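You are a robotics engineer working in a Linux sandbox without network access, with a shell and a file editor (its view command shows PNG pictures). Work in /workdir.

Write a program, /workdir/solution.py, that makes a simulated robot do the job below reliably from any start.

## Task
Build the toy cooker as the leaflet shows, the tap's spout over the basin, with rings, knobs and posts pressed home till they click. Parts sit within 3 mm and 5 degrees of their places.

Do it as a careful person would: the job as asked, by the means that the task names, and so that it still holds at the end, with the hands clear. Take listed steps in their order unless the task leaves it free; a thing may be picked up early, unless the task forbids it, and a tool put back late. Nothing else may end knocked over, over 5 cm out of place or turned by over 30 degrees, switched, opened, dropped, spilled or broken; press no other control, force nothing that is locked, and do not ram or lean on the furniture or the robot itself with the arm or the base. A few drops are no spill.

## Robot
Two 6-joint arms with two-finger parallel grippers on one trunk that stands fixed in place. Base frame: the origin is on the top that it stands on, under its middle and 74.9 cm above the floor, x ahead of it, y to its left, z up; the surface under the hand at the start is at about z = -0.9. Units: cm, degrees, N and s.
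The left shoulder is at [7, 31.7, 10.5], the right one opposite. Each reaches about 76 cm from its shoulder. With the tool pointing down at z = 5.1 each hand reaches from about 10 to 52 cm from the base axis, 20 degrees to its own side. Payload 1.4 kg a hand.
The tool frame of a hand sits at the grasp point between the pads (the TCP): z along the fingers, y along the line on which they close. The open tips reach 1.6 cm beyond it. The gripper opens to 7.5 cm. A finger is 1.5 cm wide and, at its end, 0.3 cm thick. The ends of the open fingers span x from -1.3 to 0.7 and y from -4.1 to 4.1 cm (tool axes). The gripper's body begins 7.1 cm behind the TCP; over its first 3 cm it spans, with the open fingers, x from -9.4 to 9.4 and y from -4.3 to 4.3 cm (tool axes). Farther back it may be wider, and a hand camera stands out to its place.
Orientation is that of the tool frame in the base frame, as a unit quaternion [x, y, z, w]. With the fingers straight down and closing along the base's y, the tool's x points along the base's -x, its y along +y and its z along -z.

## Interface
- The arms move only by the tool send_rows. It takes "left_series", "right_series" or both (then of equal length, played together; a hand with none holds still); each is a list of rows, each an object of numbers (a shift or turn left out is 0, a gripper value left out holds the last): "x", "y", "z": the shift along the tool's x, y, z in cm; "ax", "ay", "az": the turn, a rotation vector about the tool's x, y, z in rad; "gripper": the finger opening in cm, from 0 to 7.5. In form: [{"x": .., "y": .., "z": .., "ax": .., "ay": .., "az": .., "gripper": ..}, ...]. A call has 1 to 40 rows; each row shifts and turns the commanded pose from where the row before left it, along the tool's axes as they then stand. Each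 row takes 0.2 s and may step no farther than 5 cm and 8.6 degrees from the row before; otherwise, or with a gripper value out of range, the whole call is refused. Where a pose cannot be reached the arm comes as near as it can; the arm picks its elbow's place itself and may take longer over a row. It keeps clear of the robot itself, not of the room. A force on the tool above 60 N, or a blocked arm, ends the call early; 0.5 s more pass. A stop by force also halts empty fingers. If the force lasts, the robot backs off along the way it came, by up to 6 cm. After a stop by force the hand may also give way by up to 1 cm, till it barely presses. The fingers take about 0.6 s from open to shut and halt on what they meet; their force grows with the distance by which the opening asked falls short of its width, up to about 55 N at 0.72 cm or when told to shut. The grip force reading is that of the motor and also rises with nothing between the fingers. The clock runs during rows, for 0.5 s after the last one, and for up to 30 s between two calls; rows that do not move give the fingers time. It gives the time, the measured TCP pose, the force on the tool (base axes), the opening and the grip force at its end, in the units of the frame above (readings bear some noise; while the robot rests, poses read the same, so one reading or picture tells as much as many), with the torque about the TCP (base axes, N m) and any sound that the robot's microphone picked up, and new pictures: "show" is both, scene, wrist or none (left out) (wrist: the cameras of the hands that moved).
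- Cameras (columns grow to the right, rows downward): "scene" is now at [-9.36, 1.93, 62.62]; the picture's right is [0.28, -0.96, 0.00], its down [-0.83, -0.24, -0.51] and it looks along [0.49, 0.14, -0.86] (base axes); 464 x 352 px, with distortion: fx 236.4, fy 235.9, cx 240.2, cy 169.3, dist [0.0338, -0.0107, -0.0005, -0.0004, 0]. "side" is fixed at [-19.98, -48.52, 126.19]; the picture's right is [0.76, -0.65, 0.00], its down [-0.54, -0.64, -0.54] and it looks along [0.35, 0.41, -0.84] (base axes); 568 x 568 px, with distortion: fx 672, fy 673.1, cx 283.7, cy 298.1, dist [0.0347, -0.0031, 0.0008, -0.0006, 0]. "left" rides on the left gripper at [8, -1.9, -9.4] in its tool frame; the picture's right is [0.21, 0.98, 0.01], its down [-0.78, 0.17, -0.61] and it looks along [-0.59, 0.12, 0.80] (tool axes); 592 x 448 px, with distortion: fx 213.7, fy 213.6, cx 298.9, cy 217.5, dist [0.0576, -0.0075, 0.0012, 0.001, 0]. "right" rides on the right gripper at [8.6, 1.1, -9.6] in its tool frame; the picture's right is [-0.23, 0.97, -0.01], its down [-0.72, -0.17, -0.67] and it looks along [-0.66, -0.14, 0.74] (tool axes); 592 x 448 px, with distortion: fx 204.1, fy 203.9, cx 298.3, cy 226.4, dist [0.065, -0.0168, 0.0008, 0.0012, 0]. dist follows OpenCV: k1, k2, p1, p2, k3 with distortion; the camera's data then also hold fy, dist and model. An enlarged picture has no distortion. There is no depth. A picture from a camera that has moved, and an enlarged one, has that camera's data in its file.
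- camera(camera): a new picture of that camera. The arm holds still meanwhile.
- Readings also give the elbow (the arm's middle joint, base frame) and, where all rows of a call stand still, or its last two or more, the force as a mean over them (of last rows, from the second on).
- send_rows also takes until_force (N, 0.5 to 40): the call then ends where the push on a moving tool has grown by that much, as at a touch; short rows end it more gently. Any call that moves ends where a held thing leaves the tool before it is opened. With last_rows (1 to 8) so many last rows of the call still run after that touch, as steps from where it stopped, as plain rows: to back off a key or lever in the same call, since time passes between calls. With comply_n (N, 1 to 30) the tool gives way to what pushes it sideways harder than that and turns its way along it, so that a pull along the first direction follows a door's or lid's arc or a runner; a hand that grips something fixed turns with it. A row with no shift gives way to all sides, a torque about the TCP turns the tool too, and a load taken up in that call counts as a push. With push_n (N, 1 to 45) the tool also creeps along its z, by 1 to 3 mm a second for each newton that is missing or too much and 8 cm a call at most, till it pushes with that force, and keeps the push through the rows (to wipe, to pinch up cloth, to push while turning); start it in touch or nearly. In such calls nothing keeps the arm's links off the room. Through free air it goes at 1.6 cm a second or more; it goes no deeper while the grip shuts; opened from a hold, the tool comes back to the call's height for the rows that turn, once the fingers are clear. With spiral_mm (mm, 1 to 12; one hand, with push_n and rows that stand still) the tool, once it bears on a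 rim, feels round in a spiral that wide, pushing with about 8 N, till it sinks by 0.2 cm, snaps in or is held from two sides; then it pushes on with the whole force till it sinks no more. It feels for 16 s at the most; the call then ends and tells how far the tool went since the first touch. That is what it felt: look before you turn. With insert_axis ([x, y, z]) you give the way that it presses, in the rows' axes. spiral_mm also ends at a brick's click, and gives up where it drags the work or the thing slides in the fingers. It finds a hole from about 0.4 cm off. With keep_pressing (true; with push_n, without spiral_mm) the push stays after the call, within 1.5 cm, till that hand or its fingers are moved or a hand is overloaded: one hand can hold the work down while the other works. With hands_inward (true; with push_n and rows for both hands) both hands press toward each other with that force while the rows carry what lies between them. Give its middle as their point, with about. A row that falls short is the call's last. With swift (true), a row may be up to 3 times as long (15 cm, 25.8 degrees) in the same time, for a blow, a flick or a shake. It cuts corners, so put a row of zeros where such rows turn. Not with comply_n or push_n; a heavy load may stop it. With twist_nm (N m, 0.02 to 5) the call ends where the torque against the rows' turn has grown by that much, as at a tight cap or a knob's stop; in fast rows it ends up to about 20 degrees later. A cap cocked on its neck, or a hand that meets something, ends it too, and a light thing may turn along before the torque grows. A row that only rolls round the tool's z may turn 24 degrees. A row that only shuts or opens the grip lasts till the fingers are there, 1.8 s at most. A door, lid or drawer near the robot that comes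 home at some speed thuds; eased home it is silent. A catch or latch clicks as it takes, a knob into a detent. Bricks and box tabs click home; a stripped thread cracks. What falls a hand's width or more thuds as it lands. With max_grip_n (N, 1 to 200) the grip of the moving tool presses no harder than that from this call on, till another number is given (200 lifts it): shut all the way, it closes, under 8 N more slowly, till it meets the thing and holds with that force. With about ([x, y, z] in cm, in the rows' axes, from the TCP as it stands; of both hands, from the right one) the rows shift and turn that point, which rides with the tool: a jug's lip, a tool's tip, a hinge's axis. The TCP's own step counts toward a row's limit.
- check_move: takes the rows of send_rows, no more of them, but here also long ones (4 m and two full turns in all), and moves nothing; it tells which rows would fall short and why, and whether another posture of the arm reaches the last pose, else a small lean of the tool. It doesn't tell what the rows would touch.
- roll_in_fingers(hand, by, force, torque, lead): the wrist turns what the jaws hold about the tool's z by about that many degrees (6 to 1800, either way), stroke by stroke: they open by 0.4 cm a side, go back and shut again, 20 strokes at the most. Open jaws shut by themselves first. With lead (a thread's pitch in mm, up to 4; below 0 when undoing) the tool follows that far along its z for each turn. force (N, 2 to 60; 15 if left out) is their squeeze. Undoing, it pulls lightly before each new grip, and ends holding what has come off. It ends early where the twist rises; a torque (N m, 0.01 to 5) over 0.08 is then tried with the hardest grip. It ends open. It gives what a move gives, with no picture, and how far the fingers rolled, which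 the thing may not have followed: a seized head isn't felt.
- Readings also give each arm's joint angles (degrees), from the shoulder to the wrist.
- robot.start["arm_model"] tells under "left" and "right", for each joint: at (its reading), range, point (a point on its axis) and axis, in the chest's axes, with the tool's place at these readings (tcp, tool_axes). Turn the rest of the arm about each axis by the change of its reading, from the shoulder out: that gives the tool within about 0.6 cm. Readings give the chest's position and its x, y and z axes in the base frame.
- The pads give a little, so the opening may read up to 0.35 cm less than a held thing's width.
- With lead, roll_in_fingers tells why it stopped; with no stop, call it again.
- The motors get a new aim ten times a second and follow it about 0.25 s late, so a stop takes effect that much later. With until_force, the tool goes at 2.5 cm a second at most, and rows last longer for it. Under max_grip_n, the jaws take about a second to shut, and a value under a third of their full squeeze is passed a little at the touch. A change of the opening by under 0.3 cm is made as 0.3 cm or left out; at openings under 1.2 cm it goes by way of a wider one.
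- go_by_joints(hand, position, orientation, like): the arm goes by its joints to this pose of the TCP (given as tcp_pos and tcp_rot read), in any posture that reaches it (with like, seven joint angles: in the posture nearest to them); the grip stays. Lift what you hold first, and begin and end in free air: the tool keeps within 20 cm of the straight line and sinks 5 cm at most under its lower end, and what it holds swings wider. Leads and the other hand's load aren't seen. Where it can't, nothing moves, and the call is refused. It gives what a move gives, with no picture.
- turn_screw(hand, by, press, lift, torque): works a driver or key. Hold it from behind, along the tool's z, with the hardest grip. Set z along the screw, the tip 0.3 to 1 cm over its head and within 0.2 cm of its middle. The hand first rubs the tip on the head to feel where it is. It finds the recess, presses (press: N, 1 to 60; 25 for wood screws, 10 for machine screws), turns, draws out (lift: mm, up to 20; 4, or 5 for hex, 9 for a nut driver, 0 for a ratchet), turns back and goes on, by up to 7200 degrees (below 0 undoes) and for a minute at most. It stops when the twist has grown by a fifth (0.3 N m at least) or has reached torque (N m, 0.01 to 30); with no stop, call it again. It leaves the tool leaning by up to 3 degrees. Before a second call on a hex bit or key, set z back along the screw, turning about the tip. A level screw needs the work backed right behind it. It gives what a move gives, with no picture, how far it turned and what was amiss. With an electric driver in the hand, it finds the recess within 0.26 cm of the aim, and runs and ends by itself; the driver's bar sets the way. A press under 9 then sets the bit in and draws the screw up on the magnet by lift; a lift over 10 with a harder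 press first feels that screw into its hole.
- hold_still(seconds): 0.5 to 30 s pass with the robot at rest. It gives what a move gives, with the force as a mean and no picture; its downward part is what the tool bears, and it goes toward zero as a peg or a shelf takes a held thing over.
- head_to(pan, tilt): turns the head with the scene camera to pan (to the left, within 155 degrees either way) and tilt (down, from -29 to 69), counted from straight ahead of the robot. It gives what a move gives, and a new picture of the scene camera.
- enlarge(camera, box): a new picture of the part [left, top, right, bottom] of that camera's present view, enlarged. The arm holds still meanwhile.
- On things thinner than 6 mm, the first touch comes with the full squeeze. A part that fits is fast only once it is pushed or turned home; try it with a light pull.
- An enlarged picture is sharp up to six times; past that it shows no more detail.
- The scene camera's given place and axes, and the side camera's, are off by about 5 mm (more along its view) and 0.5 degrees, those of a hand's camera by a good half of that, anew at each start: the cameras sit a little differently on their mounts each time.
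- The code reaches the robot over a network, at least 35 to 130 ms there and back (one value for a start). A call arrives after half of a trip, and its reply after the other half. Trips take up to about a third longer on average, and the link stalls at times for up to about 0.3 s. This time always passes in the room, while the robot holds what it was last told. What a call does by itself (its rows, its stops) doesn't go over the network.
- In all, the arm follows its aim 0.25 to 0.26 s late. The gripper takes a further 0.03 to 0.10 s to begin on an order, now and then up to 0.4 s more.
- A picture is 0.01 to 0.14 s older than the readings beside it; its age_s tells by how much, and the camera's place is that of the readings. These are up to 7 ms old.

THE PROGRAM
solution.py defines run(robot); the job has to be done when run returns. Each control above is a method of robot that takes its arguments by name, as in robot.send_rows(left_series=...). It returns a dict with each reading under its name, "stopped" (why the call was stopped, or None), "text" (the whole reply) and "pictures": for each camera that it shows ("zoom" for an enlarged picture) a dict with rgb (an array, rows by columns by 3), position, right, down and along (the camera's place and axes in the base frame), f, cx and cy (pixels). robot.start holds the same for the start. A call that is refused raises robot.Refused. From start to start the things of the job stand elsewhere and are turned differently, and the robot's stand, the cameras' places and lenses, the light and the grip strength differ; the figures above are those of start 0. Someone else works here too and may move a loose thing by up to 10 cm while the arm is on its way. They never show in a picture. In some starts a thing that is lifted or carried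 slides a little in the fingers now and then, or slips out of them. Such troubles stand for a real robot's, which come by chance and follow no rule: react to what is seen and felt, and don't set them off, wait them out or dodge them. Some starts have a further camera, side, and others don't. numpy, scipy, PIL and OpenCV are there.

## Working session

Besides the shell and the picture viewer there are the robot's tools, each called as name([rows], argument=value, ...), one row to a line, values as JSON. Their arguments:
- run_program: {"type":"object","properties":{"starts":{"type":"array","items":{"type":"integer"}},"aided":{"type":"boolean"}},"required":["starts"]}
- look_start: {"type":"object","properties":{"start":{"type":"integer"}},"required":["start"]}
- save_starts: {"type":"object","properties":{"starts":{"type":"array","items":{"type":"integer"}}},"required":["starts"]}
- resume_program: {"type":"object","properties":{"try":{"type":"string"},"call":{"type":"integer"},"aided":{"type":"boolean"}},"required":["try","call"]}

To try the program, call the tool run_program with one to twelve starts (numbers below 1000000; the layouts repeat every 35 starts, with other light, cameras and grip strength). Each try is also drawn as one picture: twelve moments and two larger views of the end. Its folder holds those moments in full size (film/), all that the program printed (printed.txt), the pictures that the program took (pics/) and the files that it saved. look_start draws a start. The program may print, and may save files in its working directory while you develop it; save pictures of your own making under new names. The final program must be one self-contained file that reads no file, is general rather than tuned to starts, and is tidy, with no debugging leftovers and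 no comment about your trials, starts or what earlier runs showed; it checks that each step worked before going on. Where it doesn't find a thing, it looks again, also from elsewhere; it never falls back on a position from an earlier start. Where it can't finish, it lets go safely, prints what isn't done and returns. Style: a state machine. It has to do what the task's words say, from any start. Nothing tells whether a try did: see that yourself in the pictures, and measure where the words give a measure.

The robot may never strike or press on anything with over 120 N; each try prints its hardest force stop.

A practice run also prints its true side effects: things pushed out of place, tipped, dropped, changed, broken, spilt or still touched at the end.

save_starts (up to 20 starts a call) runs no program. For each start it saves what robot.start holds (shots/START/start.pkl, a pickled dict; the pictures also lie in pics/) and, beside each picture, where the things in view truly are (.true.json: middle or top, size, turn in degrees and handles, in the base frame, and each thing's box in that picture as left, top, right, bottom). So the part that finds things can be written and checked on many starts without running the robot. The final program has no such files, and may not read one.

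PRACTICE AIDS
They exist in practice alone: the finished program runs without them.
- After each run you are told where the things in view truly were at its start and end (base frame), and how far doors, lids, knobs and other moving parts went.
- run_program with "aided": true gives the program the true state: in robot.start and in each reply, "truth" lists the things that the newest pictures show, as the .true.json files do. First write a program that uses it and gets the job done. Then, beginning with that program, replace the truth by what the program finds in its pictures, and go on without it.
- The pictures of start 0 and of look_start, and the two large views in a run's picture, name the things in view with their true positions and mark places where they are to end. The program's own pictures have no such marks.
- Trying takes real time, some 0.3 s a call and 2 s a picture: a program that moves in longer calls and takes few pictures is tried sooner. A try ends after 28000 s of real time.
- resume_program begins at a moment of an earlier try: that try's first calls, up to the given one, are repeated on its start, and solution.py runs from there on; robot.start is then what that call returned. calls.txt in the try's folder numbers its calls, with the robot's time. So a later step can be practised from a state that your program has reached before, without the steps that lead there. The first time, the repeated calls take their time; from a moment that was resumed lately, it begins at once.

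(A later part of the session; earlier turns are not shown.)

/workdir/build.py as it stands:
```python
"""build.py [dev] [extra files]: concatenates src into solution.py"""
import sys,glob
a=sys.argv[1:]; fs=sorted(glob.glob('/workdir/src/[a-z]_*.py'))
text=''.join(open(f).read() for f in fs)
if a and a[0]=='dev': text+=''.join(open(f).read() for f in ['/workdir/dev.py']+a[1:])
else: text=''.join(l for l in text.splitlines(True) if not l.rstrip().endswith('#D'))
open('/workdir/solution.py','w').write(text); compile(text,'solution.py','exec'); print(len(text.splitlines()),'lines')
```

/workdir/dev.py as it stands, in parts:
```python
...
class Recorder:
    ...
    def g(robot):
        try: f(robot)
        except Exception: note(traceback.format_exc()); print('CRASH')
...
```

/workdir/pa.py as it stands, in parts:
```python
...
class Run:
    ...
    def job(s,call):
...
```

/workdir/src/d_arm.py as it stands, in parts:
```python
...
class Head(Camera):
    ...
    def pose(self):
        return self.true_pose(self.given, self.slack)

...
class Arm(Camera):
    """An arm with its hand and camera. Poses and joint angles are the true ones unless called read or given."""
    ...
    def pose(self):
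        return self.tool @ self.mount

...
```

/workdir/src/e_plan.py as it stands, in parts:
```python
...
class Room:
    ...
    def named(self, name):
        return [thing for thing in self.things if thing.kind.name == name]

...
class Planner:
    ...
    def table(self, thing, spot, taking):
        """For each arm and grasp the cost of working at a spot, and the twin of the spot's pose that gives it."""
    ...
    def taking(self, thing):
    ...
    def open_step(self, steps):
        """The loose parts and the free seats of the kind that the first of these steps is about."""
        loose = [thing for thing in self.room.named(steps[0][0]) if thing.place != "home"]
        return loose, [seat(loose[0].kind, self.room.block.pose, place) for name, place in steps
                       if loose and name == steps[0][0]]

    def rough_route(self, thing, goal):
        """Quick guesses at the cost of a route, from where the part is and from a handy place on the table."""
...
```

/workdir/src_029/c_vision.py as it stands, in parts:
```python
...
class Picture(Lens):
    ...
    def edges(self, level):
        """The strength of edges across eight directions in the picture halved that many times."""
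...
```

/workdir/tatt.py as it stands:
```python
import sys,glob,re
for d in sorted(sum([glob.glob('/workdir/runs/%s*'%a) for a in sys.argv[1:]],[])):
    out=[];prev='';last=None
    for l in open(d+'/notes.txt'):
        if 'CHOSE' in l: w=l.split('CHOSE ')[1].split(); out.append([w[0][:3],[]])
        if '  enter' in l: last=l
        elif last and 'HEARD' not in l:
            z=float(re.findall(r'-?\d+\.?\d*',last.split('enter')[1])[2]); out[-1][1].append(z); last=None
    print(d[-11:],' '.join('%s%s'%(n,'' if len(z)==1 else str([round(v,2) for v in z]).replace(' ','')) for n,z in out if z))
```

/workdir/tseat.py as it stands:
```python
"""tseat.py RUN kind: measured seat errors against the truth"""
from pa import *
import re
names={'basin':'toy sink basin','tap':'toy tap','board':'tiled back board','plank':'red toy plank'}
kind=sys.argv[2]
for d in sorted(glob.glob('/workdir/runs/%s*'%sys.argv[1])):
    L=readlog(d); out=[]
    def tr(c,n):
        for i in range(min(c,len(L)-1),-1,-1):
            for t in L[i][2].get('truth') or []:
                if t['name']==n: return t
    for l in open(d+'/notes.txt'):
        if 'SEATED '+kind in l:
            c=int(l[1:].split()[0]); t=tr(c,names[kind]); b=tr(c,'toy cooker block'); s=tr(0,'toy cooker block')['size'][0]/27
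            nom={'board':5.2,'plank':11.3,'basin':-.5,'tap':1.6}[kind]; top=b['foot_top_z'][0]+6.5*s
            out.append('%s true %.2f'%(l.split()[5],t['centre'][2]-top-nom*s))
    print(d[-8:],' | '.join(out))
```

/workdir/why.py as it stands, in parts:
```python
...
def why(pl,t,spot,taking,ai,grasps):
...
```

```bash
cd /workdir && for i in $(seq 56); do [ -f tmp/tp.txt ] && break; sleep 10; done; sleep 1; cat tmp/tp.txt | sed 's/ far0//'
```

```text
0 82>55 l( 0, -4, 30) | Lt13/93 | L1/18 L1/18 L2/34 Rt8/17 222/230s
1 123>61 l( 0, 8, 75) | Lt18/92 | L2/32 L9/74 L2/48 L3/31 125/129s
2 81>52 r( -8, 4,-45)re | **tap | L2/18 L2/18 R3/55 R3/38 210/213s
3 40 | Ls11/58 | L1/18 L2/25 L2/48 R3/38 8/12s
4 86>52 l( 0, -4, 45) | Lt16/92 | L1/18 L2/18 L1/27 Rt7/17 53/59s
5 38 | Lt9/108 | L1/18 L4/32 L2/34 R2/24 11/16s
6 54 | Lt21/86 | L1/18 R4/48 R4/55 R2/24 46/50s
7 93>48 l( -4, -4, 60)rebl | Lt13/78 | L1/18 L2/25 L1/34 L2/24 135/139s
8 34 | L3/46 | L0/10 L2/18 L3/34 R3/38 7/9s
9 72>38 l( 0, 0, 75) | Lt14/93 | L1/18 L1/18 L1/27 L2/31 75/79s
10 62 far3 | L12/58 | L1/18 L3/32 L2/34 Rt7/0 169/180s
11 45 | Lt11/93 | L1/25 L2/10 L3/41 L2/31 7/10s
12 40 | Lt14/93 | L2/25 L1/10 L2/34 R2/24 11/17s
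13 67>34 l( 0, 0, 60) | L7/57 | L1/18 L1/18 L2/34 R2/24 45/50s
14 62>54 l( 0, 0,-15) | Lt15/93 | L1/18 L1/18 L2/27 Rt7/0 50/56s
15 72>49 l( 0, 0, 45)pl | Lt14/73 | L1/18 L2/25 L1/34 L6/24 44/49s
16 52 | Lt14/113 | L2/18 L1/18 L1/34 Rt7/0 48/54s
17 38 | Lt12/108 | R1/18 R2/18 R1/27 R2/24 10/14s
18 93>47 l( 8, -8,-75)rire | Lt13/123 | L2/25 L1/18 L2/41 L2/31 186/190s
19 92>37 l( 4, -4, 45) | Ls8/45 | L1/18 L1/18 L1/27 L2/24 47/51s
20 93>40 r( 8, 8,-45)bata | Ls7/45 | R2/18 L1/18 R1/34 R2/24 51/56s
21 37 | Ls7/48 | L1/18 L1/18 L2/34 R5/45 10/13s
22 46 | Lt14/78 | L1/18 L2/25 L2/34 R3/38 41/46s
23 69>44 l( -8, 0,-30) | L8/66 | L2/25 L1/18 L4/48 R3/38 75/80s
24 67>44 r(-12, 8,-30) | Rt14/78 | L1/18 R3/32 R2/41 R2/24 49/55s
25 37 | Rt9/78 | L1/18 L3/25 L2/34 R2/24 11/17s
26 54 | Lt14/92 | L1/18 R3/18 L2/41 R9/38 44/51s
27 35 | L6/58 | L2/18 L1/18 L1/27 L3/38 12/15s
28 55>41 l(-16, -4, 75) | Lt14/78 | L2/25 L1/18 L3/34 R2/24 45/50s
29 75>48 r(-16, 0, 15)batari | Lt12/92 | L1/18 L1/18 L2/48 R3/38 177/182s
30 97>65 l( -8, 0,-30)re | Lt14/113 | L3/32 L1/18 L9/48 R5/45 173/177s
31 37 | Ls11/54 | L1/18 L2/18 L1/27 R2/24 10/15s
32 47 | Rt16/113 | R2/25 L3/18 R2/48 R2/24 33/37s
33 75>49 r( -4, -4, 45)ba | Lt10/123 | L1/10 L2/25 L2/34 Rt7/0 80/85s
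34 47 far2 | Lt16/65 | L1/18 L4/48 L1/34 L2/24 43/48s
1
```

```bash
cd /workdir && python3 build.py dev; cp -r src src_031
```

```text
2708 lines
```

run_program(starts=[105,106,107,108,109,110,111,112,117,131,138,139], aided=true)

```text
start 105: the program ran to its end; ended at 1365 s after 916 calls; force stops 0; side effects: none; picture: runs/031_start105/film.png
truly, at the start (base frame, cm): toy cooker block middle [41.7, 24.0, 2.8], turned 86.0 degrees; toy sink basin middle [26.8, -19.2, 0.3], turned 91.0 degrees; toy tap middle [21.1, 40.1, -0.1], turned 6.0 degrees; tiled back board middle [42.4, 52.7, 4.7], turned 103.0 degrees; red toy plank middle [50.1, -8.7, -0.1], turned 90.0 degrees; toy hob ring middle [26.7, -9.4, -0.2], turned -127.0 degrees; toy hob ring middle [27.1, -1.8, -0.2], turned 95.0 degrees; red toy knob middle [23.4, 28.2, 0.1], turned -2.0 degrees; red toy knob middle [27.0, 8.3, 0.1], turned 84.0 degrees; blue toy knob middle [12.9, -22.3, 0.1], turned -171.0 degrees; grooved post middle [36.2, 59.6, 6.5], turned 103.0 degrees; grooved post middle [40.0, 43.7, 6.5], turned 103.0 degrees; parts rest middle [40.1, 52.1, 0.2], turned -77.0 degrees; pencil case middle [68.6, -28.1, 2.2], turned -87.0 degrees
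truly, at the end (base frame, cm): toy cooker block middle [38.1, 19.8, 2.8], turned 145.0 degrees; toy sink basin middle [32.9, 24.1, 4.9], turned 146.0 degrees; toy tap middle [31.2, 21.6, 6.9], turned 145.0 degrees; tiled back board middle [34.3, 14.4, 10.3], turned -35.0 degrees; red toy plank middle [34.3, 14.4, 16.2], turned 145.0 degrees; toy hob ring middle [44.9, 14.7, 6.1], turned -87.0 degrees; toy hob ring middle [39.5, 18.4, 6.1], turned 135.0 degrees; red toy knob middle [48.3, 19.6, 6.3], turned 67.0 degrees; red toy knob middle [43.0, 23.4, 6.3], turned 139.0 degrees; blue toy knob middle [35.9, 28.4, 6.3], turned 51.0 degrees; grooved post middle [25.0, 20.9, 10.1], turned -35.0 degrees; grooved post middle [43.6, 7.8, 10.1], turned -35.0 degrees
The cooker is built.

start 106: the program ran to its end; ended at 1126 s after 760 calls; force stops 0; side effects: none; picture: runs/031_start106/film.png
truly, at the start (base frame, cm): toy cooker block middle [33.9, 31.9, 3.7], turned -81.0 degrees; toy sink basin middle [24.0, 1.6, 0.9], turned -149.0 degrees; toy tap middle [56.9, 11.7, 0.4], turned 67.0 degrees; tiled back board middle [67.5, 39.2, 5.7], turned 3.0 degrees; red toy plank middle [25.3, -10.6, 0.4], turned 35.0 degrees; toy hob ring middle [5.7, 15.0, 0.3], turned 80.0 degrees; toy hob ring middle [39.8, 8.3, 0.3], turned -36.0 degrees; red toy knob middle [11.1, 19.5, 0.6], turned -32.0 degrees; red toy knob middle [15.5, 15.0, 0.6], turned 177.0 degrees; blue toy knob middle [12.3, 7.6, 0.6], turned -139.0 degrees; grooved post middle [76.4, 44.7, 7.8], turned 3.0 degrees; grooved post middle [58.2, 43.7, 7.8], turned -180.0 degrees; leaflet middle [49.4, -16.3, 12.3], turned -157.0 degrees; pencil case middle [15.3, -41.7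, 2.7], turned -160.0 degrees; parts rest middle [67.4, 41.8, 0.7], turned -177.0 degrees
truly, at the end (base frame, cm): toy cooker block middle [29.7, 39.6, 3.7], turned -141.0 degrees; toy sink basin middle [23.4, 35.4, 6.0], turned -66.0 degrees; toy tap middle [25.5, 32.7, 8.2], turned -141.0 degrees; tiled back board middle [67.5, 39.2, 5.7], turned 3.0 degrees; red toy plank middle [25.3, -10.6, 0.4], turned 35.0 degrees; toy hob ring middle [31.6, 40.7, 7.3], turned 89.0 degrees; toy hob ring middle [37.3, 45.3, 7.3], turned -13.0 degrees; red toy knob middle [27.3, 46.0, 7.6], turned 96.0 degrees; red toy knob middle [33.0, 50.6, 7.6], turned -54.0 degrees; blue toy knob middle [19.8, 40.0, 7.6], turned 11.0 degrees; grooved post middle [76.4, 44.7, 7.8], turned 3.0 degrees; grooved post middle [44.2, 41.8, 11.8], turned -141.0 degrees
nudge: the post lay out of reach
nudge: the post lay out of reach
nudge: the post lay out of reach
nudge: the post lay out of reach
nudge: the post lay out of reach
nudge: the post lay out of reach
nudge: the post lay out of reach
nudge: the post lay out of reach
Not put in: post, board, plank

start 107: the program ran to its end; ended at 1554 s after 991 calls; force stops 0; side effects: none; picture: runs/031_start107/film.png
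truly, at the start (base frame, cm): toy cooker block middle [42.2, 6.3, 3.5], turned -76.0 degrees; toy sink basin middle [40.1, -36.0, 1.1], turned 39.0 degrees; toy tap middle [14.7, 36.0, 0.7], turned 102.0 degrees; tiled back board middle [30.0, 33.6, 5.3], turned 74.0 degrees; red toy plank middle [49.8, -22.1, 0.7], turned -86.0 degrees; toy hob ring middle [41.5, -22.6, 0.6], turned 105.0 degrees; toy hob ring middle [24.2, -17.2, 0.6], turned -149.0 degrees; red toy knob middle [12.0, 1.6, 0.9], turned 132.0 degrees; red toy knob middle [30.4, -8.9, 0.9], turned 39.0 degrees; blue toy knob middle [33.8, -26.1, 0.9], turned 50.0 degrees; grooved post middle [28.2, 42.4, 7.1], turned 74.0 degrees; grooved post middle [23.7, 27.2, 7.1], turned 74.0 degrees; parts rest middle [27.9, 34.2, 0.9], turned -106.0 degrees; leaflet middle [62.5, 16.6, 13.7], turned -76.0 degrees; ball of twine middle [56.8, 66.2, 3.4], turned -40.0 degrees; pencil case middle [80.9, -40.8, 3.1], turned -71.0 degrees
truly, at the end (base frame, cm): toy cooker block middle [33.4, 6.8, 3.5], turned -104.0 degrees; toy sink basin middle [31.3, 0.5, 5.5], turned 38.0 degrees; toy tap middle [34.2, -0.2, 7.5], turned -105.0 degrees; tiled back board middle [39.7, 5.1, 10.8], turned 75.0 degrees; red toy plank middle [39.7, 5.2, 16.5], turned -104.0 degrees; toy hob ring middle [34.2, 8.5, 6.7], turned 151.0 degrees; toy hob ring middle [35.8, 14.6, 6.7], turned -104.0 degrees; red toy knob middle [30.1, 16.1, 6.9], turned 178.0 degrees; red toy knob middle [28.5, 10.0, 6.9], turned 39.0 degrees; blue toy knob middle [26.4, 1.8, 6.9], turned 36.0 degrees; grooved post middle [36.9, -5.5, 10.6], turned 76.0 degrees; grooved post middle [42.4, 15.8, 10.6], turned 77.0 degrees
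take: the basin is not where it was
The cooker is built.

start 108: the program ran to its end; ended at 1031 s after 715 calls; force stops 0; side effects: none; picture: runs/031_start108/film.png
truly, at the start (base frame, cm): toy cooker block middle [30.8, -3.1, 3.3], turned 3.0 degrees; toy sink basin middle [16.0, -48.4, 0.8], turned 16.0 degrees; toy tap middle [28.2, 17.2, 0.4], turned 7.0 degrees; tiled back board middle [45.1, 25.8, 5.3], turned 114.0 degrees; red toy plank middle [54.1, -43.4, 0.3], turned 146.0 degrees; toy hob ring middle [45.1, -21.0, 0.3], turned -19.0 degrees; toy hob ring middle [22.2, -39.2, 0.3], turned 148.0 degrees; red toy knob middle [35.5, -23.9, 0.5], turned -23.0 degrees; red toy knob middle [51.6, -19.2, 0.5], turned 157.0 degrees; blue toy knob middle [31.3, -34.6, 0.5], turned -85.0 degrees; grooved post middle [37.5, 31.6, 7.2], turned 114.0 degrees; grooved post middle [44.4, 16.2, 7.2], turned -71.0 degrees; parts rest middle [43.0, 24.8, 0.6], turned -66.0 degrees; ball of twine middle [58.6, 56.9, 3.3], turned -39.0 degrees; leaflet middle [67.9, 0.1, 12.3], turned -79.0 degrees; pencil case middle [73.1, -55.9, 2.5], turned -104.0 degrees
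truly, at the end (base frame, cm): toy cooker block middle [30.8, -3.1, 3.3], turned 3.0 degrees; toy sink basin middle [37.8, -3.3, 5.5], turned 109.0 degrees; toy tap middle [37.6, -0.2, 7.6], turned 3.0 degrees; tiled back board middle [30.4, 3.7, 11.2], turned -177.0 degrees; red toy plank middle [30.5, 3.7, 17.2], turned -177.0 degrees; toy hob ring middle [22.0, -3.3, 6.7], turned 29.0 degrees; toy hob ring middle [28.8, -2.9, 6.7], turned -179.0 degrees; red toy knob middle [22.4, -9.6, 7.0], turned 40.0 degrees; red toy knob middle [29.1, -9.2, 7.0], turned 176.0 degrees; blue toy knob middle [38.1, -8.7, 7.0], turned 23.0 degrees; grooved post middle [18.7, 3.1, 10.9], turned 3.0 degrees; grooved post middle [42.2, 4.4, 10.9], turned 3.0 degrees
The cooker is built.

start 109: the program ran to its end; ended at 1294 s after 900 calls; force stops 0; side effects: none; picture: runs/031_start109/film.png
truly, at the start (base frame, cm): toy cooker block middle [30.9, 18.7, 3.6], turned -84.0 degrees; toy sink basin middle [49.9, 4.7, 1.1], turned -120.0 degrees; toy tap middle [51.7, 34.1, 0.6], turned -34.0 degrees; tiled back board middle [35.4, 46.9, 5.6], turned 58.0 degrees; red toy plank middle [53.2, -21.5, 0.6], turned 3.0 degrees; toy hob ring middle [26.9, -12.5, 0.5], turned -28.0 degrees; toy hob ring middle [43.5, -2.7, 0.5], turned 92.0 degrees; red toy knob middle [8.1, -2.5, 0.8], turned 35.0 degrees; red toy knob middle [50.9, 24.0, 0.8], turned 31.0 degrees; blue toy knob middle [25.1, -18.4, 0.8], turned -171.0 degrees; grooved post middle [35.9, 56.6, 7.6], turned 58.0 degrees; grooved post middle [27.0, 42.1, 7.6], turned 58.0 degrees; parts rest middle [33.3, 48.2, 0.9], turned -122.0 degrees; leaflet middle [67.5, 16.6, 12.7], turned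 -98.0 degrees; pencil case middle [68.6, -38.7, 2.6], turned -95.0 degrees
truly, at the end (base frame, cm): toy cooker block middle [30.8, 15.3, 3.6], turned -9.0 degrees; toy sink basin middle [37.6, 13.6, 5.8], turned -146.0 degrees; toy tap middle [38.2, 16.8, 7.9], turned -9.0 degrees; tiled back board middle [31.9, 22.2, 11.5], turned -9.0 degrees; red toy plank middle [31.9, 22.1, 17.7], turned 171.0 degrees; toy hob ring middle [28.9, 15.9, 7.1], turned -7.0 degrees; toy hob ring middle [22.1, 16.9, 7.1], turned 126.0 degrees; red toy knob middle [21.2, 10.7, 7.3], turned -35.0 degrees; red toy knob middle [27.9, 9.6, 7.3], turned -24.0 degrees; blue toy knob middle [36.8, 8.2, 7.3], turned -150.0 degrees; grooved post middle [43.6, 20.3, 11.3], turned -9.0 degrees; grooved post middle [20.2, 23.9, 11.3], turned -9.0 degrees
The cooker is built.

start 110: the program ran to its end; ended at 1368 s after 886 calls; force stops 0; side effects: none; picture: runs/031_start110/film.png
truly, at the start (base frame, cm): toy cooker block middle [20.3, -5.2, 3.3], turned -89.0 degrees; toy sink basin middle [11.9, -42.9, 1.0], turned 26.0 degrees; toy tap middle [40.4, 11.2, 0.6], turned -133.0 degrees; tiled back board middle [32.9, 30.7, 5.2], turned 100.0 degrees; red toy plank middle [49.7, -39.2, 0.5], turned 79.0 degrees; toy hob ring middle [29.8, -34.3, 0.5], turned 163.0 degrees; toy hob ring middle [45.4, -6.4, 0.5], turned -173.0 degrees; red toy knob middle [24.7, -41.4, 0.7], turned 74.0 degrees; red toy knob middle [24.5, -23.9, 0.7], turned 58.0 degrees; blue toy knob middle [39.4, -8.1, 0.7], turned 7.0 degrees; grooved post middle [27.4, 37.8, 7.0], turned 100.0 degrees; grooved post middle [30.0, 22.2, 7.0], turned 100.0 degrees; parts rest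 middle [30.7, 30.3, 0.8], turned -80.0 degrees; leaflet middle [61.7, 3.3, 13.8], turned -78.0 degrees; pencil case middle [68.6, -51.2, 3.0], turned -146.0 degrees; ball of twine middle [64.8, 58.5, 3.2], turned -24.0 degrees
truly, at the end (base frame, cm): toy cooker block middle [20.3, -5.2, 3.3], turned -89.0 degrees; toy sink basin middle [19.8, -11.7, 5.3], turned 44.0 degrees; toy tap middle [22.7, -11.7, 7.3], turned -89.0 degrees; tiled back board middle [26.7, -5.0, 10.6], turned 91.0 degrees; red toy plank middle [26.7, -5.1, 16.3], turned -89.0 degrees; toy hob ring middle [20.4, 3.0, 6.5], turned -107.0 degrees; toy hob ring middle [20.5, -3.3, 6.5], turned -142.0 degrees; red toy knob middle [14.6, 2.9, 6.7], turned -151.0 degrees; red toy knob middle [14.7, -3.4, 6.7], turned 178.0 degrees; blue toy knob middle [14.8, -11.7, 6.7], turned -7.0 degrees; grooved post middle [26.5, 5.9, 10.4], turned 91.0 degrees; grooved post middle [26.8, -16.0, 10.4], turned 91.0 degrees
take: the basin has moved
The cooker is built.

start 111: the program ran to its end; ended at 1463 s after 987 calls; force stops 0; side effects: none; picture: runs/031_start111/film.png
truly, at the start (base frame, cm): toy cooker block middle [27.4, -5.1, 3.3], turned -102.0 degrees; toy sink basin middle [31.5, -30.6, 0.6], turned -109.0 degrees; toy tap middle [38.7, 13.5, 0.2], turned -37.0 degrees; tiled back board middle [44.6, 28.2, 5.3], turned 62.0 degrees; red toy plank middle [43.6, -26.4, 0.1], turned -104.0 degrees; toy hob ring middle [17.2, -35.0, 0.1], turned -42.0 degrees; toy hob ring middle [15.2, -46.3, 0.1], turned 125.0 degrees; red toy knob middle [-3.4, -18.9, 0.3], turned -82.0 degrees; red toy knob middle [42.7, 6.4, 0.3], turned -148.0 degrees; blue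 toy knob middle [9.8, -9.9, 0.3], turned -4.0 degrees; grooved post middle [44.1, 38.4, 7.3], turned 62.0 degrees; grooved post middle [35.8, 22.9, 7.3], turned 62.0 degrees; parts rest middle [42.0, 29.6, 0.4], turned -118.0 degrees; leaflet middle [61.6, -16.6, 11.7], turned -96.0 degrees; ball of twine middle [70.5, 40.7, 2.8], turned -92.0 degrees; pencil case middle [50.0, -66.3, 2.4], turned -133.0 degrees
truly, at the end (base frame, cm): toy cooker block middle [27.3, -5.1, 3.3], turned -102.0 degrees; toy sink basin middle [25.2, -12.0, 5.5], turned -61.0 degrees; toy tap middle [28.5, -12.7, 7.7], turned -102.0 degrees; tiled back board middle [34.3, -6.6, 11.4], turned 78.0 degrees; red toy plank middle [34.4, -6.5, 17.7], turned -102.0 degrees; toy hob ring middle [28.1, -3.1, 6.8], turned -10.0 degrees; toy hob ring middle [29.5, 3.8, 6.8], turned -67.0 degrees; red toy knob middle [21.7, -1.8, 7.1], turned -95.0 degrees; red toy knob middle [23.1, 5.1, 7.1], turned -145.0 degrees; blue toy knob middle [19.8, -10.9, 7.1], turned 43.0 degrees; grooved post middle [36.8, 5.4, 11.2], turned 79.0 degrees; grooved post middle [31.8, -18.5, 11.2], turned 77.0 degrees
check: the board does not sit right
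The cooker is built.

start 112: the program ran to its end; ended at 1440 s after 1008 calls; force stops 0; side effects: none; picture: runs/031_start112/film.png
truly, at the start (base frame, cm): toy cooker block middle [35.9, 22.0, 3.8], turned -101.0 degrees; toy sink basin middle [52.2, 23.1, 1.3], turned 49.0 degrees; toy tap middle [23.8, 44.0, 0.8], turned 80.0 degrees; tiled back board middle [49.2, 48.0, 5.7], turned -111.0 degrees; red toy plank middle [37.3, -8.8, 0.8], turned -2.0 degrees; toy hob ring middle [9.4, -14.3, 0.7], turned -133.0 degrees; toy hob ring middle [28.9, -28.0, 0.7], turned -94.0 degrees; red toy knob middle [24.0, 4.7, 1.0], turned -64.0 degrees; red toy knob middle [20.8, -3.0, 1.0], turned -64.0 degrees; blue toy knob middle [17.1, 14.0, 1.0], turned 153.0 degrees; grooved post middle [48.0, 57.4, 7.6], turned -111.0 degrees; grooved post middle [42.0, 41.9, 7.6], turned -111.0 degrees; pencil case middle [58.0, -40.2, 2.8], turned -115.0 degrees; parts rest middle [47.0, 48.9, 1.1], turned -111.0 degrees
truly, at the end (base frame, cm): toy cooker block middle [35.6, 14.2, 3.8], turned -71.0 degrees; toy sink basin middle [37.3, 7.5, 5.9], turned 23.0 degrees; toy tap middle [40.2, 8.5, 7.9], turned -70.0 degrees; tiled back board middle [42.0, 16.4, 11.5], turned 109.0 degrees; red toy plank middle [42.0, 16.4, 17.4], turned -71.0 degrees; toy hob ring middle [33.1, 22.4, 7.1], turned -53.0 degrees; toy hob ring middle [35.2, 16.1, 7.1], turned -15.0 degrees; red toy knob middle [27.2, 20.4, 7.4], turned 0.0 degrees; red toy knob middle [29.4, 14.1, 7.4], turned 0.0 degrees; blue toy knob middle [32.3, 5.8, 7.4], turned -127.0 degrees; grooved post middle [45.8, 5.5, 11.2], turned 110.0 degrees; grooved post middle [38.2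, 27.3, 11.2], turned -72.0 degrees
The cooker is built.

start 117: the program ran to its end; ended at 1117 s after 806 calls; force stops 0; side effects: none; picture: runs/031_start117/film.png
truly, at the start (base frame, cm): toy cooker block middle [30.3, -4.2, 2.9], turned 79.0 degrees; toy sink basin middle [32.6, -30.8, 0.4], turned -171.0 degrees; toy tap middle [16.6, 24.0, 0.0], turned 121.0 degrees; tiled back board middle [41.8, 27.1, 4.8], turned 93.0 degrees; red toy plank middle [39.9, -46.5, -0.1], turned 73.0 degrees; toy hob ring middle [23.5, -35.3, -0.1], turned -13.0 degrees; toy hob ring middle [15.4, -53.0, -0.1], turned -151.0 degrees; red toy knob middle [21.3, -43.2, 0.1], turned -25.0 degrees; red toy knob middle [17.1, -22.5, 0.1], turned -119.0 degrees; blue toy knob middle [44.6, -11.2, 0.1], turned -42.0 degrees; grooved post middle [36.3, 35.2, 6.8], turned 93.0 degrees; grooved post middle [37.3, 18.5, 6.8], turned 93.0 degrees; parts rest middle [39.0, 27.0, 0.2], turned -87.0 degrees; leaflet middle [62.4, -16.5, 12.0], turned -99.0 degrees; pencil case middle [53.3, -66.2, 2.4], turned -115.0 degrees; ball of twine middle [77.9, 39.2, 2.6], turned -56.0 degrees
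truly, at the end (base frame, cm): toy cooker block middle [30.3, -4.2, 2.9], turned 79.0 degrees; toy sink basin middle [32.2, 2.4, 5.1], turned -122.0 degrees; toy tap middle [29.2, 3.0, 7.1], turned 79.0 degrees; tiled back board middle [23.6, -2.8, 10.7], turned 79.0 degrees; red toy plank middle [23.7, -2.9, 16.7], turned -102.0 degrees; toy hob ring middle [28.3, -12.7, 6.3], turned 51.0 degrees; toy hob ring middle [29.6, -6.1, 6.3], turned -27.0 degrees; red toy knob middle [34.4, -13.9, 6.5], turned 53.0 degrees; red toy knob middle [35.7, -7.3, 6.5], turned -100.0 degrees; blue toy knob middle [37.5, 1.4, 6.5], turned -69.0 degrees; grooved post middle [25.9, 8.5, 10.4], turned 79.0 degrees; grooved post middle [21.4, -14.3, 10.4], turned 79.0 degrees
The cooker is built.

start 131: the program ran to its end; ended at 1444 s after 968 calls; force stops 0; side effects: none; picture: runs/031_start131/film.png
truly, at the start (base frame, cm): toy cooker block middle [21.0, -11.8, 3.6], turned -78.0 degrees; toy sink basin middle [47.8, -44.3, 1.1], turned 89.0 degrees; toy tap middle [17.0, 14.2, 0.6], turned 162.0 degrees; tiled back board middle [38.9, 12.5, 5.5], turned 99.0 degrees; red toy plank middle [58.2, -36.3, 0.6], turned -90.0 degrees; toy hob ring middle [20.3, -43.9, 0.5], turned -68.0 degrees; toy hob ring middle [33.0, -57.5, 0.5], turned -133.0 degrees; red toy knob middle [17.9, -33.7, 0.8], turned -36.0 degrees; red toy knob middle [40.5, -41.2, 0.8], turned 172.0 degrees; blue toy knob middle [39.8, -26.7, 0.8], turned 11.0 degrees; grooved post middle [33.1, 20.2, 7.5], turned 99.0 degrees; grooved post middle [35.7, 3.5, 7.5], turned 99.0 degrees; parts rest middle [36.6, 12.2, 0.9], turned -81.0 degrees; leaflet middle [58.5, 8.5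, 12.2], turned -88.0 degrees; ball of twine middle [62.4, 50.6, 3.2], turned -71.0 degrees
truly, at the end (base frame, cm): toy cooker block middle [21.0, -11.8, 3.6], turned -78.0 degrees; toy sink basin middle [21.8, -18.7, 5.7], turned 146.0 degrees; toy tap middle [25.0, -18.1, 7.8], turned -79.0 degrees; tiled back board middle [27.8, -10.4, 11.4], turned 102.0 degrees; red toy plank middle [27.8, -10.4, 17.5], turned 102.0 degrees; toy hob ring middle [19.5, -3.1, 7.0], turned 48.0 degrees; toy hob ring middle [20.9, -9.8, 7.0], turned -16.0 degrees; red toy knob middle [14.8, -11.0, 7.3], turned 51.0 degrees; red toy knob middle [13.4, -4.4, 7.3], turned -40.0 degrees; blue toy knob middle [16.6, -19.8, 7.3], turned 38.0 degrees; grooved post middle [25.4, 1.1, 11.2], turned 102.0 degrees; grooved post middle [30.2, -21.9, 11.2], turned 103.0 degrees
place: the plank does not go in
The cooker is built.

start 138: the program ran to its end; ended at 1041 s after 591 calls; force stops 0; side effects: none; picture: runs/031_start138/film.png
truly, at the start (base frame, cm): toy cooker block middle [30.9, 9.6, 3.3], turned -106.0 degrees; toy sink basin middle [29.0, -15.3, 0.7], turned 101.0 degrees; toy tap middle [31.8, 52.2, 0.2], turned -150.0 degrees; tiled back board middle [44.9, 37.2, 5.4], turned 78.0 degrees; red toy plank middle [30.1, -31.4, 0.1], turned 169.0 degrees; toy hob ring middle [-2.9, -12.7, 0.1], turned 109.0 degrees; toy hob ring middle [15.5, -15.5, 0.1], turned 150.0 degrees; red toy knob middle [37.5, -21.1, 0.3], turned -86.0 degrees; red toy knob middle [42.8, 6.0, 0.3], turned 3.0 degrees; blue toy knob middle [9.3, 2.2, 0.3], turned 178.0 degrees; grooved post middle [42.0, 46.9, 7.4], turned 78.0 degrees; grooved post middle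 [38.3, 29.5, 7.4], turned 78.0 degrees; parts rest middle [42.4, 37.7, 0.5], turned -102.0 degrees; pencil case middle [49.4, -50.7, 2.3], turned -162.0 degrees; leaflet middle [60.7, -9.7, 11.7], turned -105.0 degrees
truly, at the end (base frame, cm): toy cooker block middle [23.0, 9.7, 3.3], turned -92.0 degrees; toy sink basin middle [22.1, 2.5, 5.6], turned 129.0 degrees; toy tap middle [25.4, 2.3, 7.8], turned -91.0 degrees; tiled back board middle [44.9, 37.2, 5.4], turned 78.0 degrees; red toy plank middle [30.1, -31.4, 0.1], turned 169.0 degrees; toy hob ring middle [23.4, 11.8, 6.9], turned 91.0 degrees; toy hob ring middle [23.7, 18.9, 6.9], turned 162.0 degrees; red toy knob middle [16.8, 12.1, 7.2], turned 1.0 degrees; red toy knob middle [17.1, 19.2, 7.2], turned 2.0 degrees; blue toy knob middle [9.3, 2.2, 0.3], turned 178.0 degrees; grooved post middle [42.0, 46.9, 7.4], turned 78.0 degrees; grooved post middle [38.3, 29.5, 7.4], turned 78.0 degrees
nudge: the blue knob lay out of reach
nudge: the blue knob lay out of reach
nudge: the blue knob lay out of reach
nudge: the blue knob lay out of reach
nudge: the blue knob lay out of reach
nudge: the blue knob lay out of reach
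nudge: the blue knob lay out of reach
nudge: the blue knob lay out of reach
Not put in: blue knob, post, post, board, plank

start 139: the program ran to its end; ended at 1388 s after 914 calls; force stops 0; side effects: none; picture: runs/031_start139/film.png
truly, at the start (base frame, cm): toy cooker block middle [33.3, 12.5, 3.0], turned -43.0 degrees; toy sink basin middle [-10.2, -7.4, 0.4], turned -36.0 degrees; toy tap middle [60.6, 22.1, -0.1], turned -156.0 degrees; tiled back board middle [57.7, 37.9, 5.0], turned 19.0 degrees; red toy plank middle [22.5, -13.6, -0.1], turned -138.0 degrees; toy hob ring middle [12.4, -6.8, -0.2], turned -122.0 degrees; toy hob ring middle [22.6, -22.1, -0.2], turned -103.0 degrees; red toy knob middle [8.3, -2.6, 0.1], turned 122.0 degrees; red toy knob middle [-2.3, 10.6, 0.1], turned 62.0 degrees; blue toy knob middle [13.2, 8.4, 0.1], turned -118.0 degrees; grooved post middle [64.4, 45.2, 7.0], turned 19.0 degrees; grooved post middle [48.0, 39.5, 7.0], turned 19.0 degrees; pencil case middle [26.9, -47.9, 2.0], turned -146.0 degrees; parts rest middle [56.9, 40.2, 0.2], turned -161.0 degrees; leaflet middle [55.0, -8.8, 12.5], turned -133.0 degrees
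truly, at the end (base frame, cm): toy cooker block middle [33.3, 12.5, 3.0], turned -43.0 degrees; toy sink basin middle [38.0, 7.1, 5.2], turned -63.0 degrees; toy tap middle [40.3, 9.5, 7.3], turned -43.0 degrees; tiled back board middle [38.2, 17.6, 11.0], turned -43.0 degrees; red toy plank middle [38.1, 17.6, 17.2], turned -44.0 degrees; toy hob ring middle [32.0, 14.2, 6.5], turned -75.0 degrees; toy hob ring middle [27.0, 18.9, 6.5], turned -71.0 degrees; red toy knob middle [22.5, 14.3, 6.7], turned -12.0 degrees; red toy knob middle [27.6, 9.5, 6.7], turned -146.0 degrees; blue toy knob middle [34.3, 3.2, 6.7], turned -147.0 degrees; grooved post middle [46.9, 9.4, 10.8], turned -43.0 degrees; grooved post middle [29.4, 25.9, 10.8], turned -43.0 degrees
The cooker is built.
```

```bash
cd /workdir; cat why.py | head -30; python3 tatt.py 031 | cut -c1-220 | grep "\["; grep "STAND\|] drag \|CHOSE" runs/031_start138/notes.txt | cut -c1-100; grep "STAND\|] drag \|CHOSE post\|^\[[0-9 ]*\] left\|TROUBLE" runs/031_start106/notes.txt | cut -c1-170 | head -7; grep "SEATED board" runs/031_start111/notes.txt; python3 tseat.py 031_start111 board
```

```text
from pa import *
def why(pl,t,spot,taking,ai,grasps):
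    kind=t.kind; arm=pl.room.arms[ai]
    for g in grasps:
        best=None
        for tw in spot.pose@kind.twins:
            tool=tw@kind.grasps[g]; low=shift(z=kind.drop*(spot.place=='home'))@tool
            st=np.array([shift(z=spot.lift+.5)@tool,low,low@shift(z=-4),shift(z=spot.lift/2)@low])
            q=np.nan_to_num(joints_for(arm.base,st)); lo,hi=arm.limits(); sp=np.minimum(q-lo,hi-q)/DEG
            c=pl.room.clearances(arm,q,float(jaw_room(kind,g,taking)),[t])
            r=(min(sp.min(),q[:,2].min()/DEG-30.5,5)+min(c.min(),1),'g%d spare %.1f j%d st%d q2 %.0f clear %s st%d'%(g,sp.min(),sp.min(0).argmin(),sp.min(1).argmin(),q[:,2].min()/DEG,c.min(1).round(1),c.min(0).argmin()))
            best=r if best is None or r[0]>best[0] else best
        print(best[1])
31_start105 bas tap tap[-0.1,-0.21] rin rin red red blu pos pos boa pla
31_start106 bas tap tap rin rin red red blu pos[0.67,-0.69]
31_start107 bas tap rin rin red red blu pos pos boa[1.25,-0.47] pla[0.72,-0.79]
31_start111 bas tap rin rin red[-0.14,-0.07,-0.03,0.01,-0.17] red blu pos pos boa boa pla
31_start112 bas tap tap rin rin red red blu[-0.15,-0.24] pos[-0.24,-0.08,-0.03,-0.03,0.0,-0.74] pos boa pla
31_start117 bas tap[-0.03,-0.47] tap[-0.06,-0.81] rin rin red red blu pos pos[-0.13,-0.59] boa pla
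31_start131 bas tap tap rin rin red red blu pos pos boa pla[-1.0,-0.84,-1.09,-1.1,-0.96,-0.66,-0.97,-0.47]
[111 206] STAND [-8.  0.] 15 0.1216156259831079 0 []
[141 208] drag [-0.14  0.01 -0.7 ]
[149 267] CHOSE basin 0.9 right 0 home tilt 0
[204 273] CHOSE tap 14.0 left 9 table tilt 135
[235 277] CHOSE tap 7.2 right 53 socket tilt 45
[287 280] CHOSE tap 0.6 right 183 home tilt 12
[348 286] CHOSE ring 2.4 left 1 home tilt 8
[398 290] CHOSE ring 2.5 right 2 home tilt 16
[452 300] CHOSE red knob 2.0 left 1 home tilt 8
[502 303] CHOSE red knob 2.2 right 1 home tilt 8
[91 28] left [-0.67  0.05 -0.35 -2.26  1.27  0.07] [-0.12 -0.31 -0.35] [-0.58 -0.3   0.04 -0.06 -0.89  0.  ] [0.13 0.   0.   0.   0.02 0.04]
[143 231] STAND [-4.  8.] -60 0.12053608729592573 0 []
[181 233] drag [ 0.35 -0.04  0.13]
[668 457] CHOSE post 3.3 left 16 home tilt 40
[746 462] TROUBLE the post lay out of reach
[748 463] TROUBLE the post lay out of reach
[750 463] TROUBLE the post lay out of reach
[815 128] SEATED board 0.40 0.28 1.4 False
[837 129] SEATED board 0.47 0.40 1.4 False
[858 131] SEATED board 0.47 0.41 1.4 False
[930 135] SEATED board 0.11 -0.46 1.3 False
start111 0.28 true 0.17 | 0.40 true -0.03 | 0.41 true -0.03 | -0.46 true -0.03
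```

```bash
cd /workdir && ./py <<'E'
from why import *
R=Run('031_start106'); job=R.job(746); pl=job.planner; room=job.room; arm=room.arms[0]
p=[t for t in room.named('post') if t.place=='rest'][0]; print(p.pose[:3,3], room.edges.round(2))
loose,goals=pl.open_step(job.steps); st=pl.taking(p); g=pl.table(p,goals[0],False)
tl=np.degrees(np.arccos(-p.kind.grasps[:,2,2])).round()
print('take',[(i,tl[i],round(st.costs[0,i],1)) for i in np.flatnonzero(np.isfinite(st.costs[0]))]); print('goal',[(int(i),int(tl[i])) for i in np.flatnonzero(np.isfinite(g.costs[0])) if tl[i]>50])
gs=[i for i in range(len(tl)) if tl[i]>60]
why(pl,p,st.spot,True,0,gs[9:]); print(); why(pl,p,goals[0],False,0,gs[9:])
E
grep -v "==\|locate" runs/031_start111/notes.txt | awk -F'[][ ]' '$2>=800 && $2<=860 || $2>=918 && $2<=930' | grep -v "  enter" | cut -c1-140
```

```text
[76.9  44.13  0.18] [[  -0.85   -0.53  -25.27]
 [   0.53   -0.85  -55.23]
 [  -0.53    0.85  -30.7 ]
 [   0.85    0.53 -115.  ]]
take [(np.int64(27), np.float64(74.0), np.float64(1.8)), (np.int64(28), np.float64(74.0), np.float64(4.0))]
goal [(65, 56)]
g66 spare -16.2 j5 st2 q2 0 clear [  7.    7.   24.2 -43.2  16. ] st0
g67 spare -16.2 j5 st2 q2 0 clear [  7.    7.   24.2 -43.2  16. ] st0
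g68 spare -16.3 j5 st2 q2 0 clear [  7.    7.   24.2 -43.2  16. ] st0
g69 spare -28.4 j5 st2 q2 0 clear [  7.    7.   24.2 -43.2  16. ] st0
g70 spare -28.4 j5 st2 q2 0 clear [  7.    7.   24.2 -43.2  16. ] st0
g71 spare -28.4 j5 st2 q2 0 clear [  7.    7.   24.2 -43.2  16. ] st0
g72 spare -16.6 j5 st2 q2 0 clear [  7.    7.   24.2 -43.6  16. ] st2
g73 spare -16.6 j5 st2 q2 0 clear [  7.    7.   24.2 -43.6  16. ] st2
g74 spare -16.6 j5 st2 q2 0 clear [  7.    7.   24.2 -43.6  16. ] st2

g66 spare -18.7 j3 st2 q2 123 clear [ 4.9  1.3  6.3 27.  16. ] st1
g67 spare -14.0 j3 st2 q2 128 clear [ 2.8  1.2  5.9 27.  16. ] st1
g68 spare -8.4 j3 st2 q2 134 clear [ 0.3  1.1  5.9 27.  16. ] st1
g69 spare -28.6 j3 st2 q2 126 clear [ 2.9  1.3  4.8 27.  16. ] st1
g70 spare -23.4 j3 st2 q2 131 clear [ 0.8  1.3  4.6 27.  16. ] st1
g71 spare -22.5 j5 st2 q2 137 clear [-1.7  1.2  4.6 27.1 16. ] st1
g72 spare -42.8 j5 st2 q2 130 clear [ 1.1  1.6  3.6 27.5 16. ] st1
g73 spare -42.9 j5 st2 q2 135 clear [-1.1  1.6  3.4 27.5 16. ] st1
g74 spare -43.1 j5 st2 q2 139 clear [-1.9  0.6  3.2 27.6 16. ] st1
[800 126]   lower [ 0.05  0.06  4.12 -0.19 -0.13 -0.18] 0.36 [ 1.9 -1.3  1.8]
[801 126]   lower [ 0.06  0.05  3.4  -0.23 -0.22 -0.26] 0.43 [-1.3 -1.9  0.5]
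[802 126]   lower [-0.07  0.05  2.48  0.27  0.27 -0.13] 0.36 [-0.8  0.2  2. ]
[803 126]   lower [-0.02  0.09  1.71  0.31  0.27 -0.02] 0.39 [-0.9 -3.4 -0.4]
[804 126]   lower [-0.01  0.02  1.36 -0.05  0.17 -0.36] 0.32 [-0.2 -0.4  0.4]
[809 127] measure q 0.63 0.79 n 97 166 blk [-0.13 -0.13  0.02 -0.01  0.08  0.02] part [-0.03 -0.01  0.1   0.49  0.11  0.37]
[815 127] measure q 0.58 0.51 n 73 64 blk [ 0.04 -0.04 -0.01  0.01  0.02 -0.1 ] part [ 0.02 -0.06 -0.16 -0.3   0.32  0.24]
[815 128] measure q 0.60 0.84 n 76 181 blk [ 0.13 -0.2   0.06 -0.06  0.07  0.46] part [-0.02  0.31  0.33 -0.67 -0.96 -0.03]
[815 128] SEATED board 0.40 0.28 1.4 False
[828 128]   push 8 [-0.4 -0.2  7.4] [-0.19, 0.1, 0.03] 0 50 3.4
[829 128]   push 14 [-2.1 -0.9 11. ] [-0.07, 0.05, -0.02] 0 51 5.4
[830 128]   push 20 [-1.  -0.6 19.4] [-0.15, 0.21, 0.0] 0 51 9.8
[837 129] measure q 0.55 0.81 n 81 379 blk [-0.14  0.17 -0.05 -0.02 -0.01 -0.04] part [-0.17  0.23  0.08  0.16 -0.23  0.11]
[837 129] measure q 0.53 0.77 n 92 382 blk [-0.13  0.16 -0.04 -0.01  0.   -0.02] part [ 0.21  0.13  0.13 -0.65 -4.63  0.27]
[837 129] SEATED board 0.47 0.40 1.4 False
[850 129]   push 8 [-2.2 -1.8  6. ] [-0.05, 0.04, 0.03] 0 50 3.5
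[851 129]   push 14 [-1.3 -1.8 11.8] [-0.01, 0.01, 0.04] 0 51 7.8
[852 129]   push 20 [-1.8 -0.4 19.9] [0.06, -0.01, 0.02] 0 53 12.0
[858 130] measure q 0.55 0.74 n 82 386 blk [ 0.1  -0.01 -0.04 -0.03 -0.04 -0.38] part [ 0.08 -0.05 -0.03 -0.04 -0.05 -0.13]
[858 130] measure q 0.51 0.78 n 82 250 blk [ 0.08  0.04 -0.09 -0.01 -0.04 -0.48] part [-0.37  0.07 -0.71  3.33 11.47  0.49]
[858 131] SEATED board 0.47 0.41 1.4 False
[858 131] TROUBLE the board does not sit right
[918 134]   lower [-0.06  0.06  3.08  0.13  0.25 -0.06] -0.46 [ 1.4  0.8 -0.6]
[919 134]   lower [-0.1   0.06  2.33  0.18  0.35  0.05] -0.41 [ 0.3  0.3 -0.8]
[920 134]   lower [-0.02  0.    1.44 -0.21 -0.12  0.01] -0.56 [ 1.9  1.2 -0.6]
[925 134] measure q 0.62 0.77 n 98 169 blk [-0.1   0.02 -0.09  0.01  0.03  0.11] part [-0.03  0.08  0.06  0.08 -0.07  0.15]
[930 135] measure q 0.64 0.68 n 105 158 blk [-0.01  0.01  0.02 -0.01  0.04  0.02] part [ 0.01  0.01 -0.44 -0.1   1.29  0.25]
[930 135] SEATED board 0.11 -0.46 1.3 False
```

```bash
cd /workdir && ls runs/031_start111/ov | grep "8[15]"; n=$(grep -n "CHOSE plank" runs/031_start131/notes.txt | head -1 | cut -d: -f1); sed -n "$n,\$p" runs/031_start131/notes.txt | grep -v "==\|locate\|  enter" | awk '/  lower/{l=$0;next} {if(l)print l; l=""; print}' | head -24 | cut -c1-150; ./mm 1 1500 runs/031_start111/ov/85*measure1*
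```

```text
812_measure1_0.jpg
812_measure1_1.jpg
812_measure1_2.jpg
812_measure4_0.jpg
812_measure4_1.jpg
812_measure4_2.jpg
856_measure1_0.jpg
856_measure1_1.jpg
856_measure1_2.jpg
856_measure4_0.jpg
856_measure4_1.jpg
856_measure4_2.jpg
[736 99] CHOSE plank 7.5 right 138 home tilt 32
[749 100] at grasp [-0.05  0.09 -0.02 -0.11  0.19  0.16]
[750 100] width 3.94 4.00 [ 0.   -0.01  0.06  0.07  0.21  0.18]
[758 101] measure q 0.75 0.75 n 214 327 blk [ 0.02 -0.04 -0.09  0.05  0.02 -0.11] part [-0.12  0.09  0.13 -0.14  0.36 -0.25]
[762 102] measure q 0.72 0.75 n 200 327 blk [ 0.01 -0.06 -0.   -0.04  0.08  0.02] part [ 0.05 -0.02  0.02  0.09 -0.18 -0.04]
[769 102]   lower [-4.18  4.91 -0.49  9.74  8.53  9.49] -2.32 [-0.9 -0.8 -0.5]
[774 103] measure q 0.73 0.72 n 87 298 blk [-0.09 -0.02  0.   -0.01  0.01  0.05] part [-0.03 -0.    0.01 -0.06 -0.22 -0.06]
[786 104] measure q 0.71 0.72 n 208 390 blk [ 0.1  -0.02 -0.05 -0.01  0.06 -0.09] part [-0.02  0.06  0.03  0.2  -0.05  0.08]
[792 104]   lower [-4.38  5.04 -0.43 10.06  8.96  9.34] -2.21 [ 0.  -0.1 -0.7]
[798 105] measure q 0.71 0.71 n 130 448 blk [-0.07  0.02  0.01 -0.03  0.01  0.  ] part [ 0.01  0.05  0.    0.2  -0.44 -0.19]
[807 106] measure q 0.75 0.72 n 213 383 blk [ 0.04 -0.02  0.    0.    0.06 -0.  ] part [-0.01 -0.01  0.01 -0.03 -0.08 -0.02]
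[813 106]   lower [-4.43  4.85 -0.6  10.24  9.08  9.24] -2.65 [-0.5  0.2 -2. ]
[819 107] measure q 0.71 0.70 n 128 447 blk [-0.04  0.04  0.   -0.02 -0.01  0.03] part [ 0.    0.03  0.01 -0.   -0.09  0.04]
[828 108] measure q 0.75 0.72 n 213 381 blk [ 0.05 -0.04 -0.01 -0.    0.04 -0.04] part [ 0.02 -0.06  0.    0.01 -0.02 -0.06]
[834 108]   lower [-4.29  5.17 -0.45 10.67  9.05  8.76] -2.52 [ 0.6  1.9 -0.2]
[840 109] measure q 0.72 0.71 n 135 449 blk [-0.04 -0.    0.03 -0.02  0.01 -0.03] part [-0.04  0.04  0.02 -0.01 -0.02  0.09]
[849 110] measure q 0.76 0.71 n 214 381 blk [-0.04  0.05 -0.01  0.03  0.02  0.15] part [ 0.03 -0.05 -0.05 -0.21  0.51  0.04]
[855 110]   lower [-4.23  4.97 -0.54 10.15  8.61  9.17] -2.45 [-1.8 -4.1 -4.6]
[861 110] measure q 0.70 0.70 n 134 445 blk [ 0.03  0.01  0.02 -0.01 -0.01 -0.04] part [-0.02  0.07  0.04  0.02 -0.45 -0.01]
[870 111] measure q 0.74 0.67 n 207 388 blk [-0.   -0.01 -0.01 -0.02  0.    0.09] part [-0.05  0.06 -0.07 -0.03  0.08  0.11]
[876 112]   lower [-4.39  5.32 -0.57 10.59  8.8   8.72] -2.30 [ 2.6  2.6 -0.2]
[883 112] measure q 0.74 0.68 n 202 479 blk [-0.01  0.04 -0.02 -0.03 -0.04 -0.25] part [ 0.07  0.04  0.08  0.1  -0.48 -0.22]
[892 113] measure q 0.73 0.70 n 306 459 blk [ 0.04 -0.04  0.03 -0.06  0.02  0.1 ] part [-0.04  0.    0.    0.02 -0.1   0.05]
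[898 114]   lower [-4.45  5.22 -0.69 10.78  8.77  8.81] -2.66 [0.5 0.8 0. ]
```

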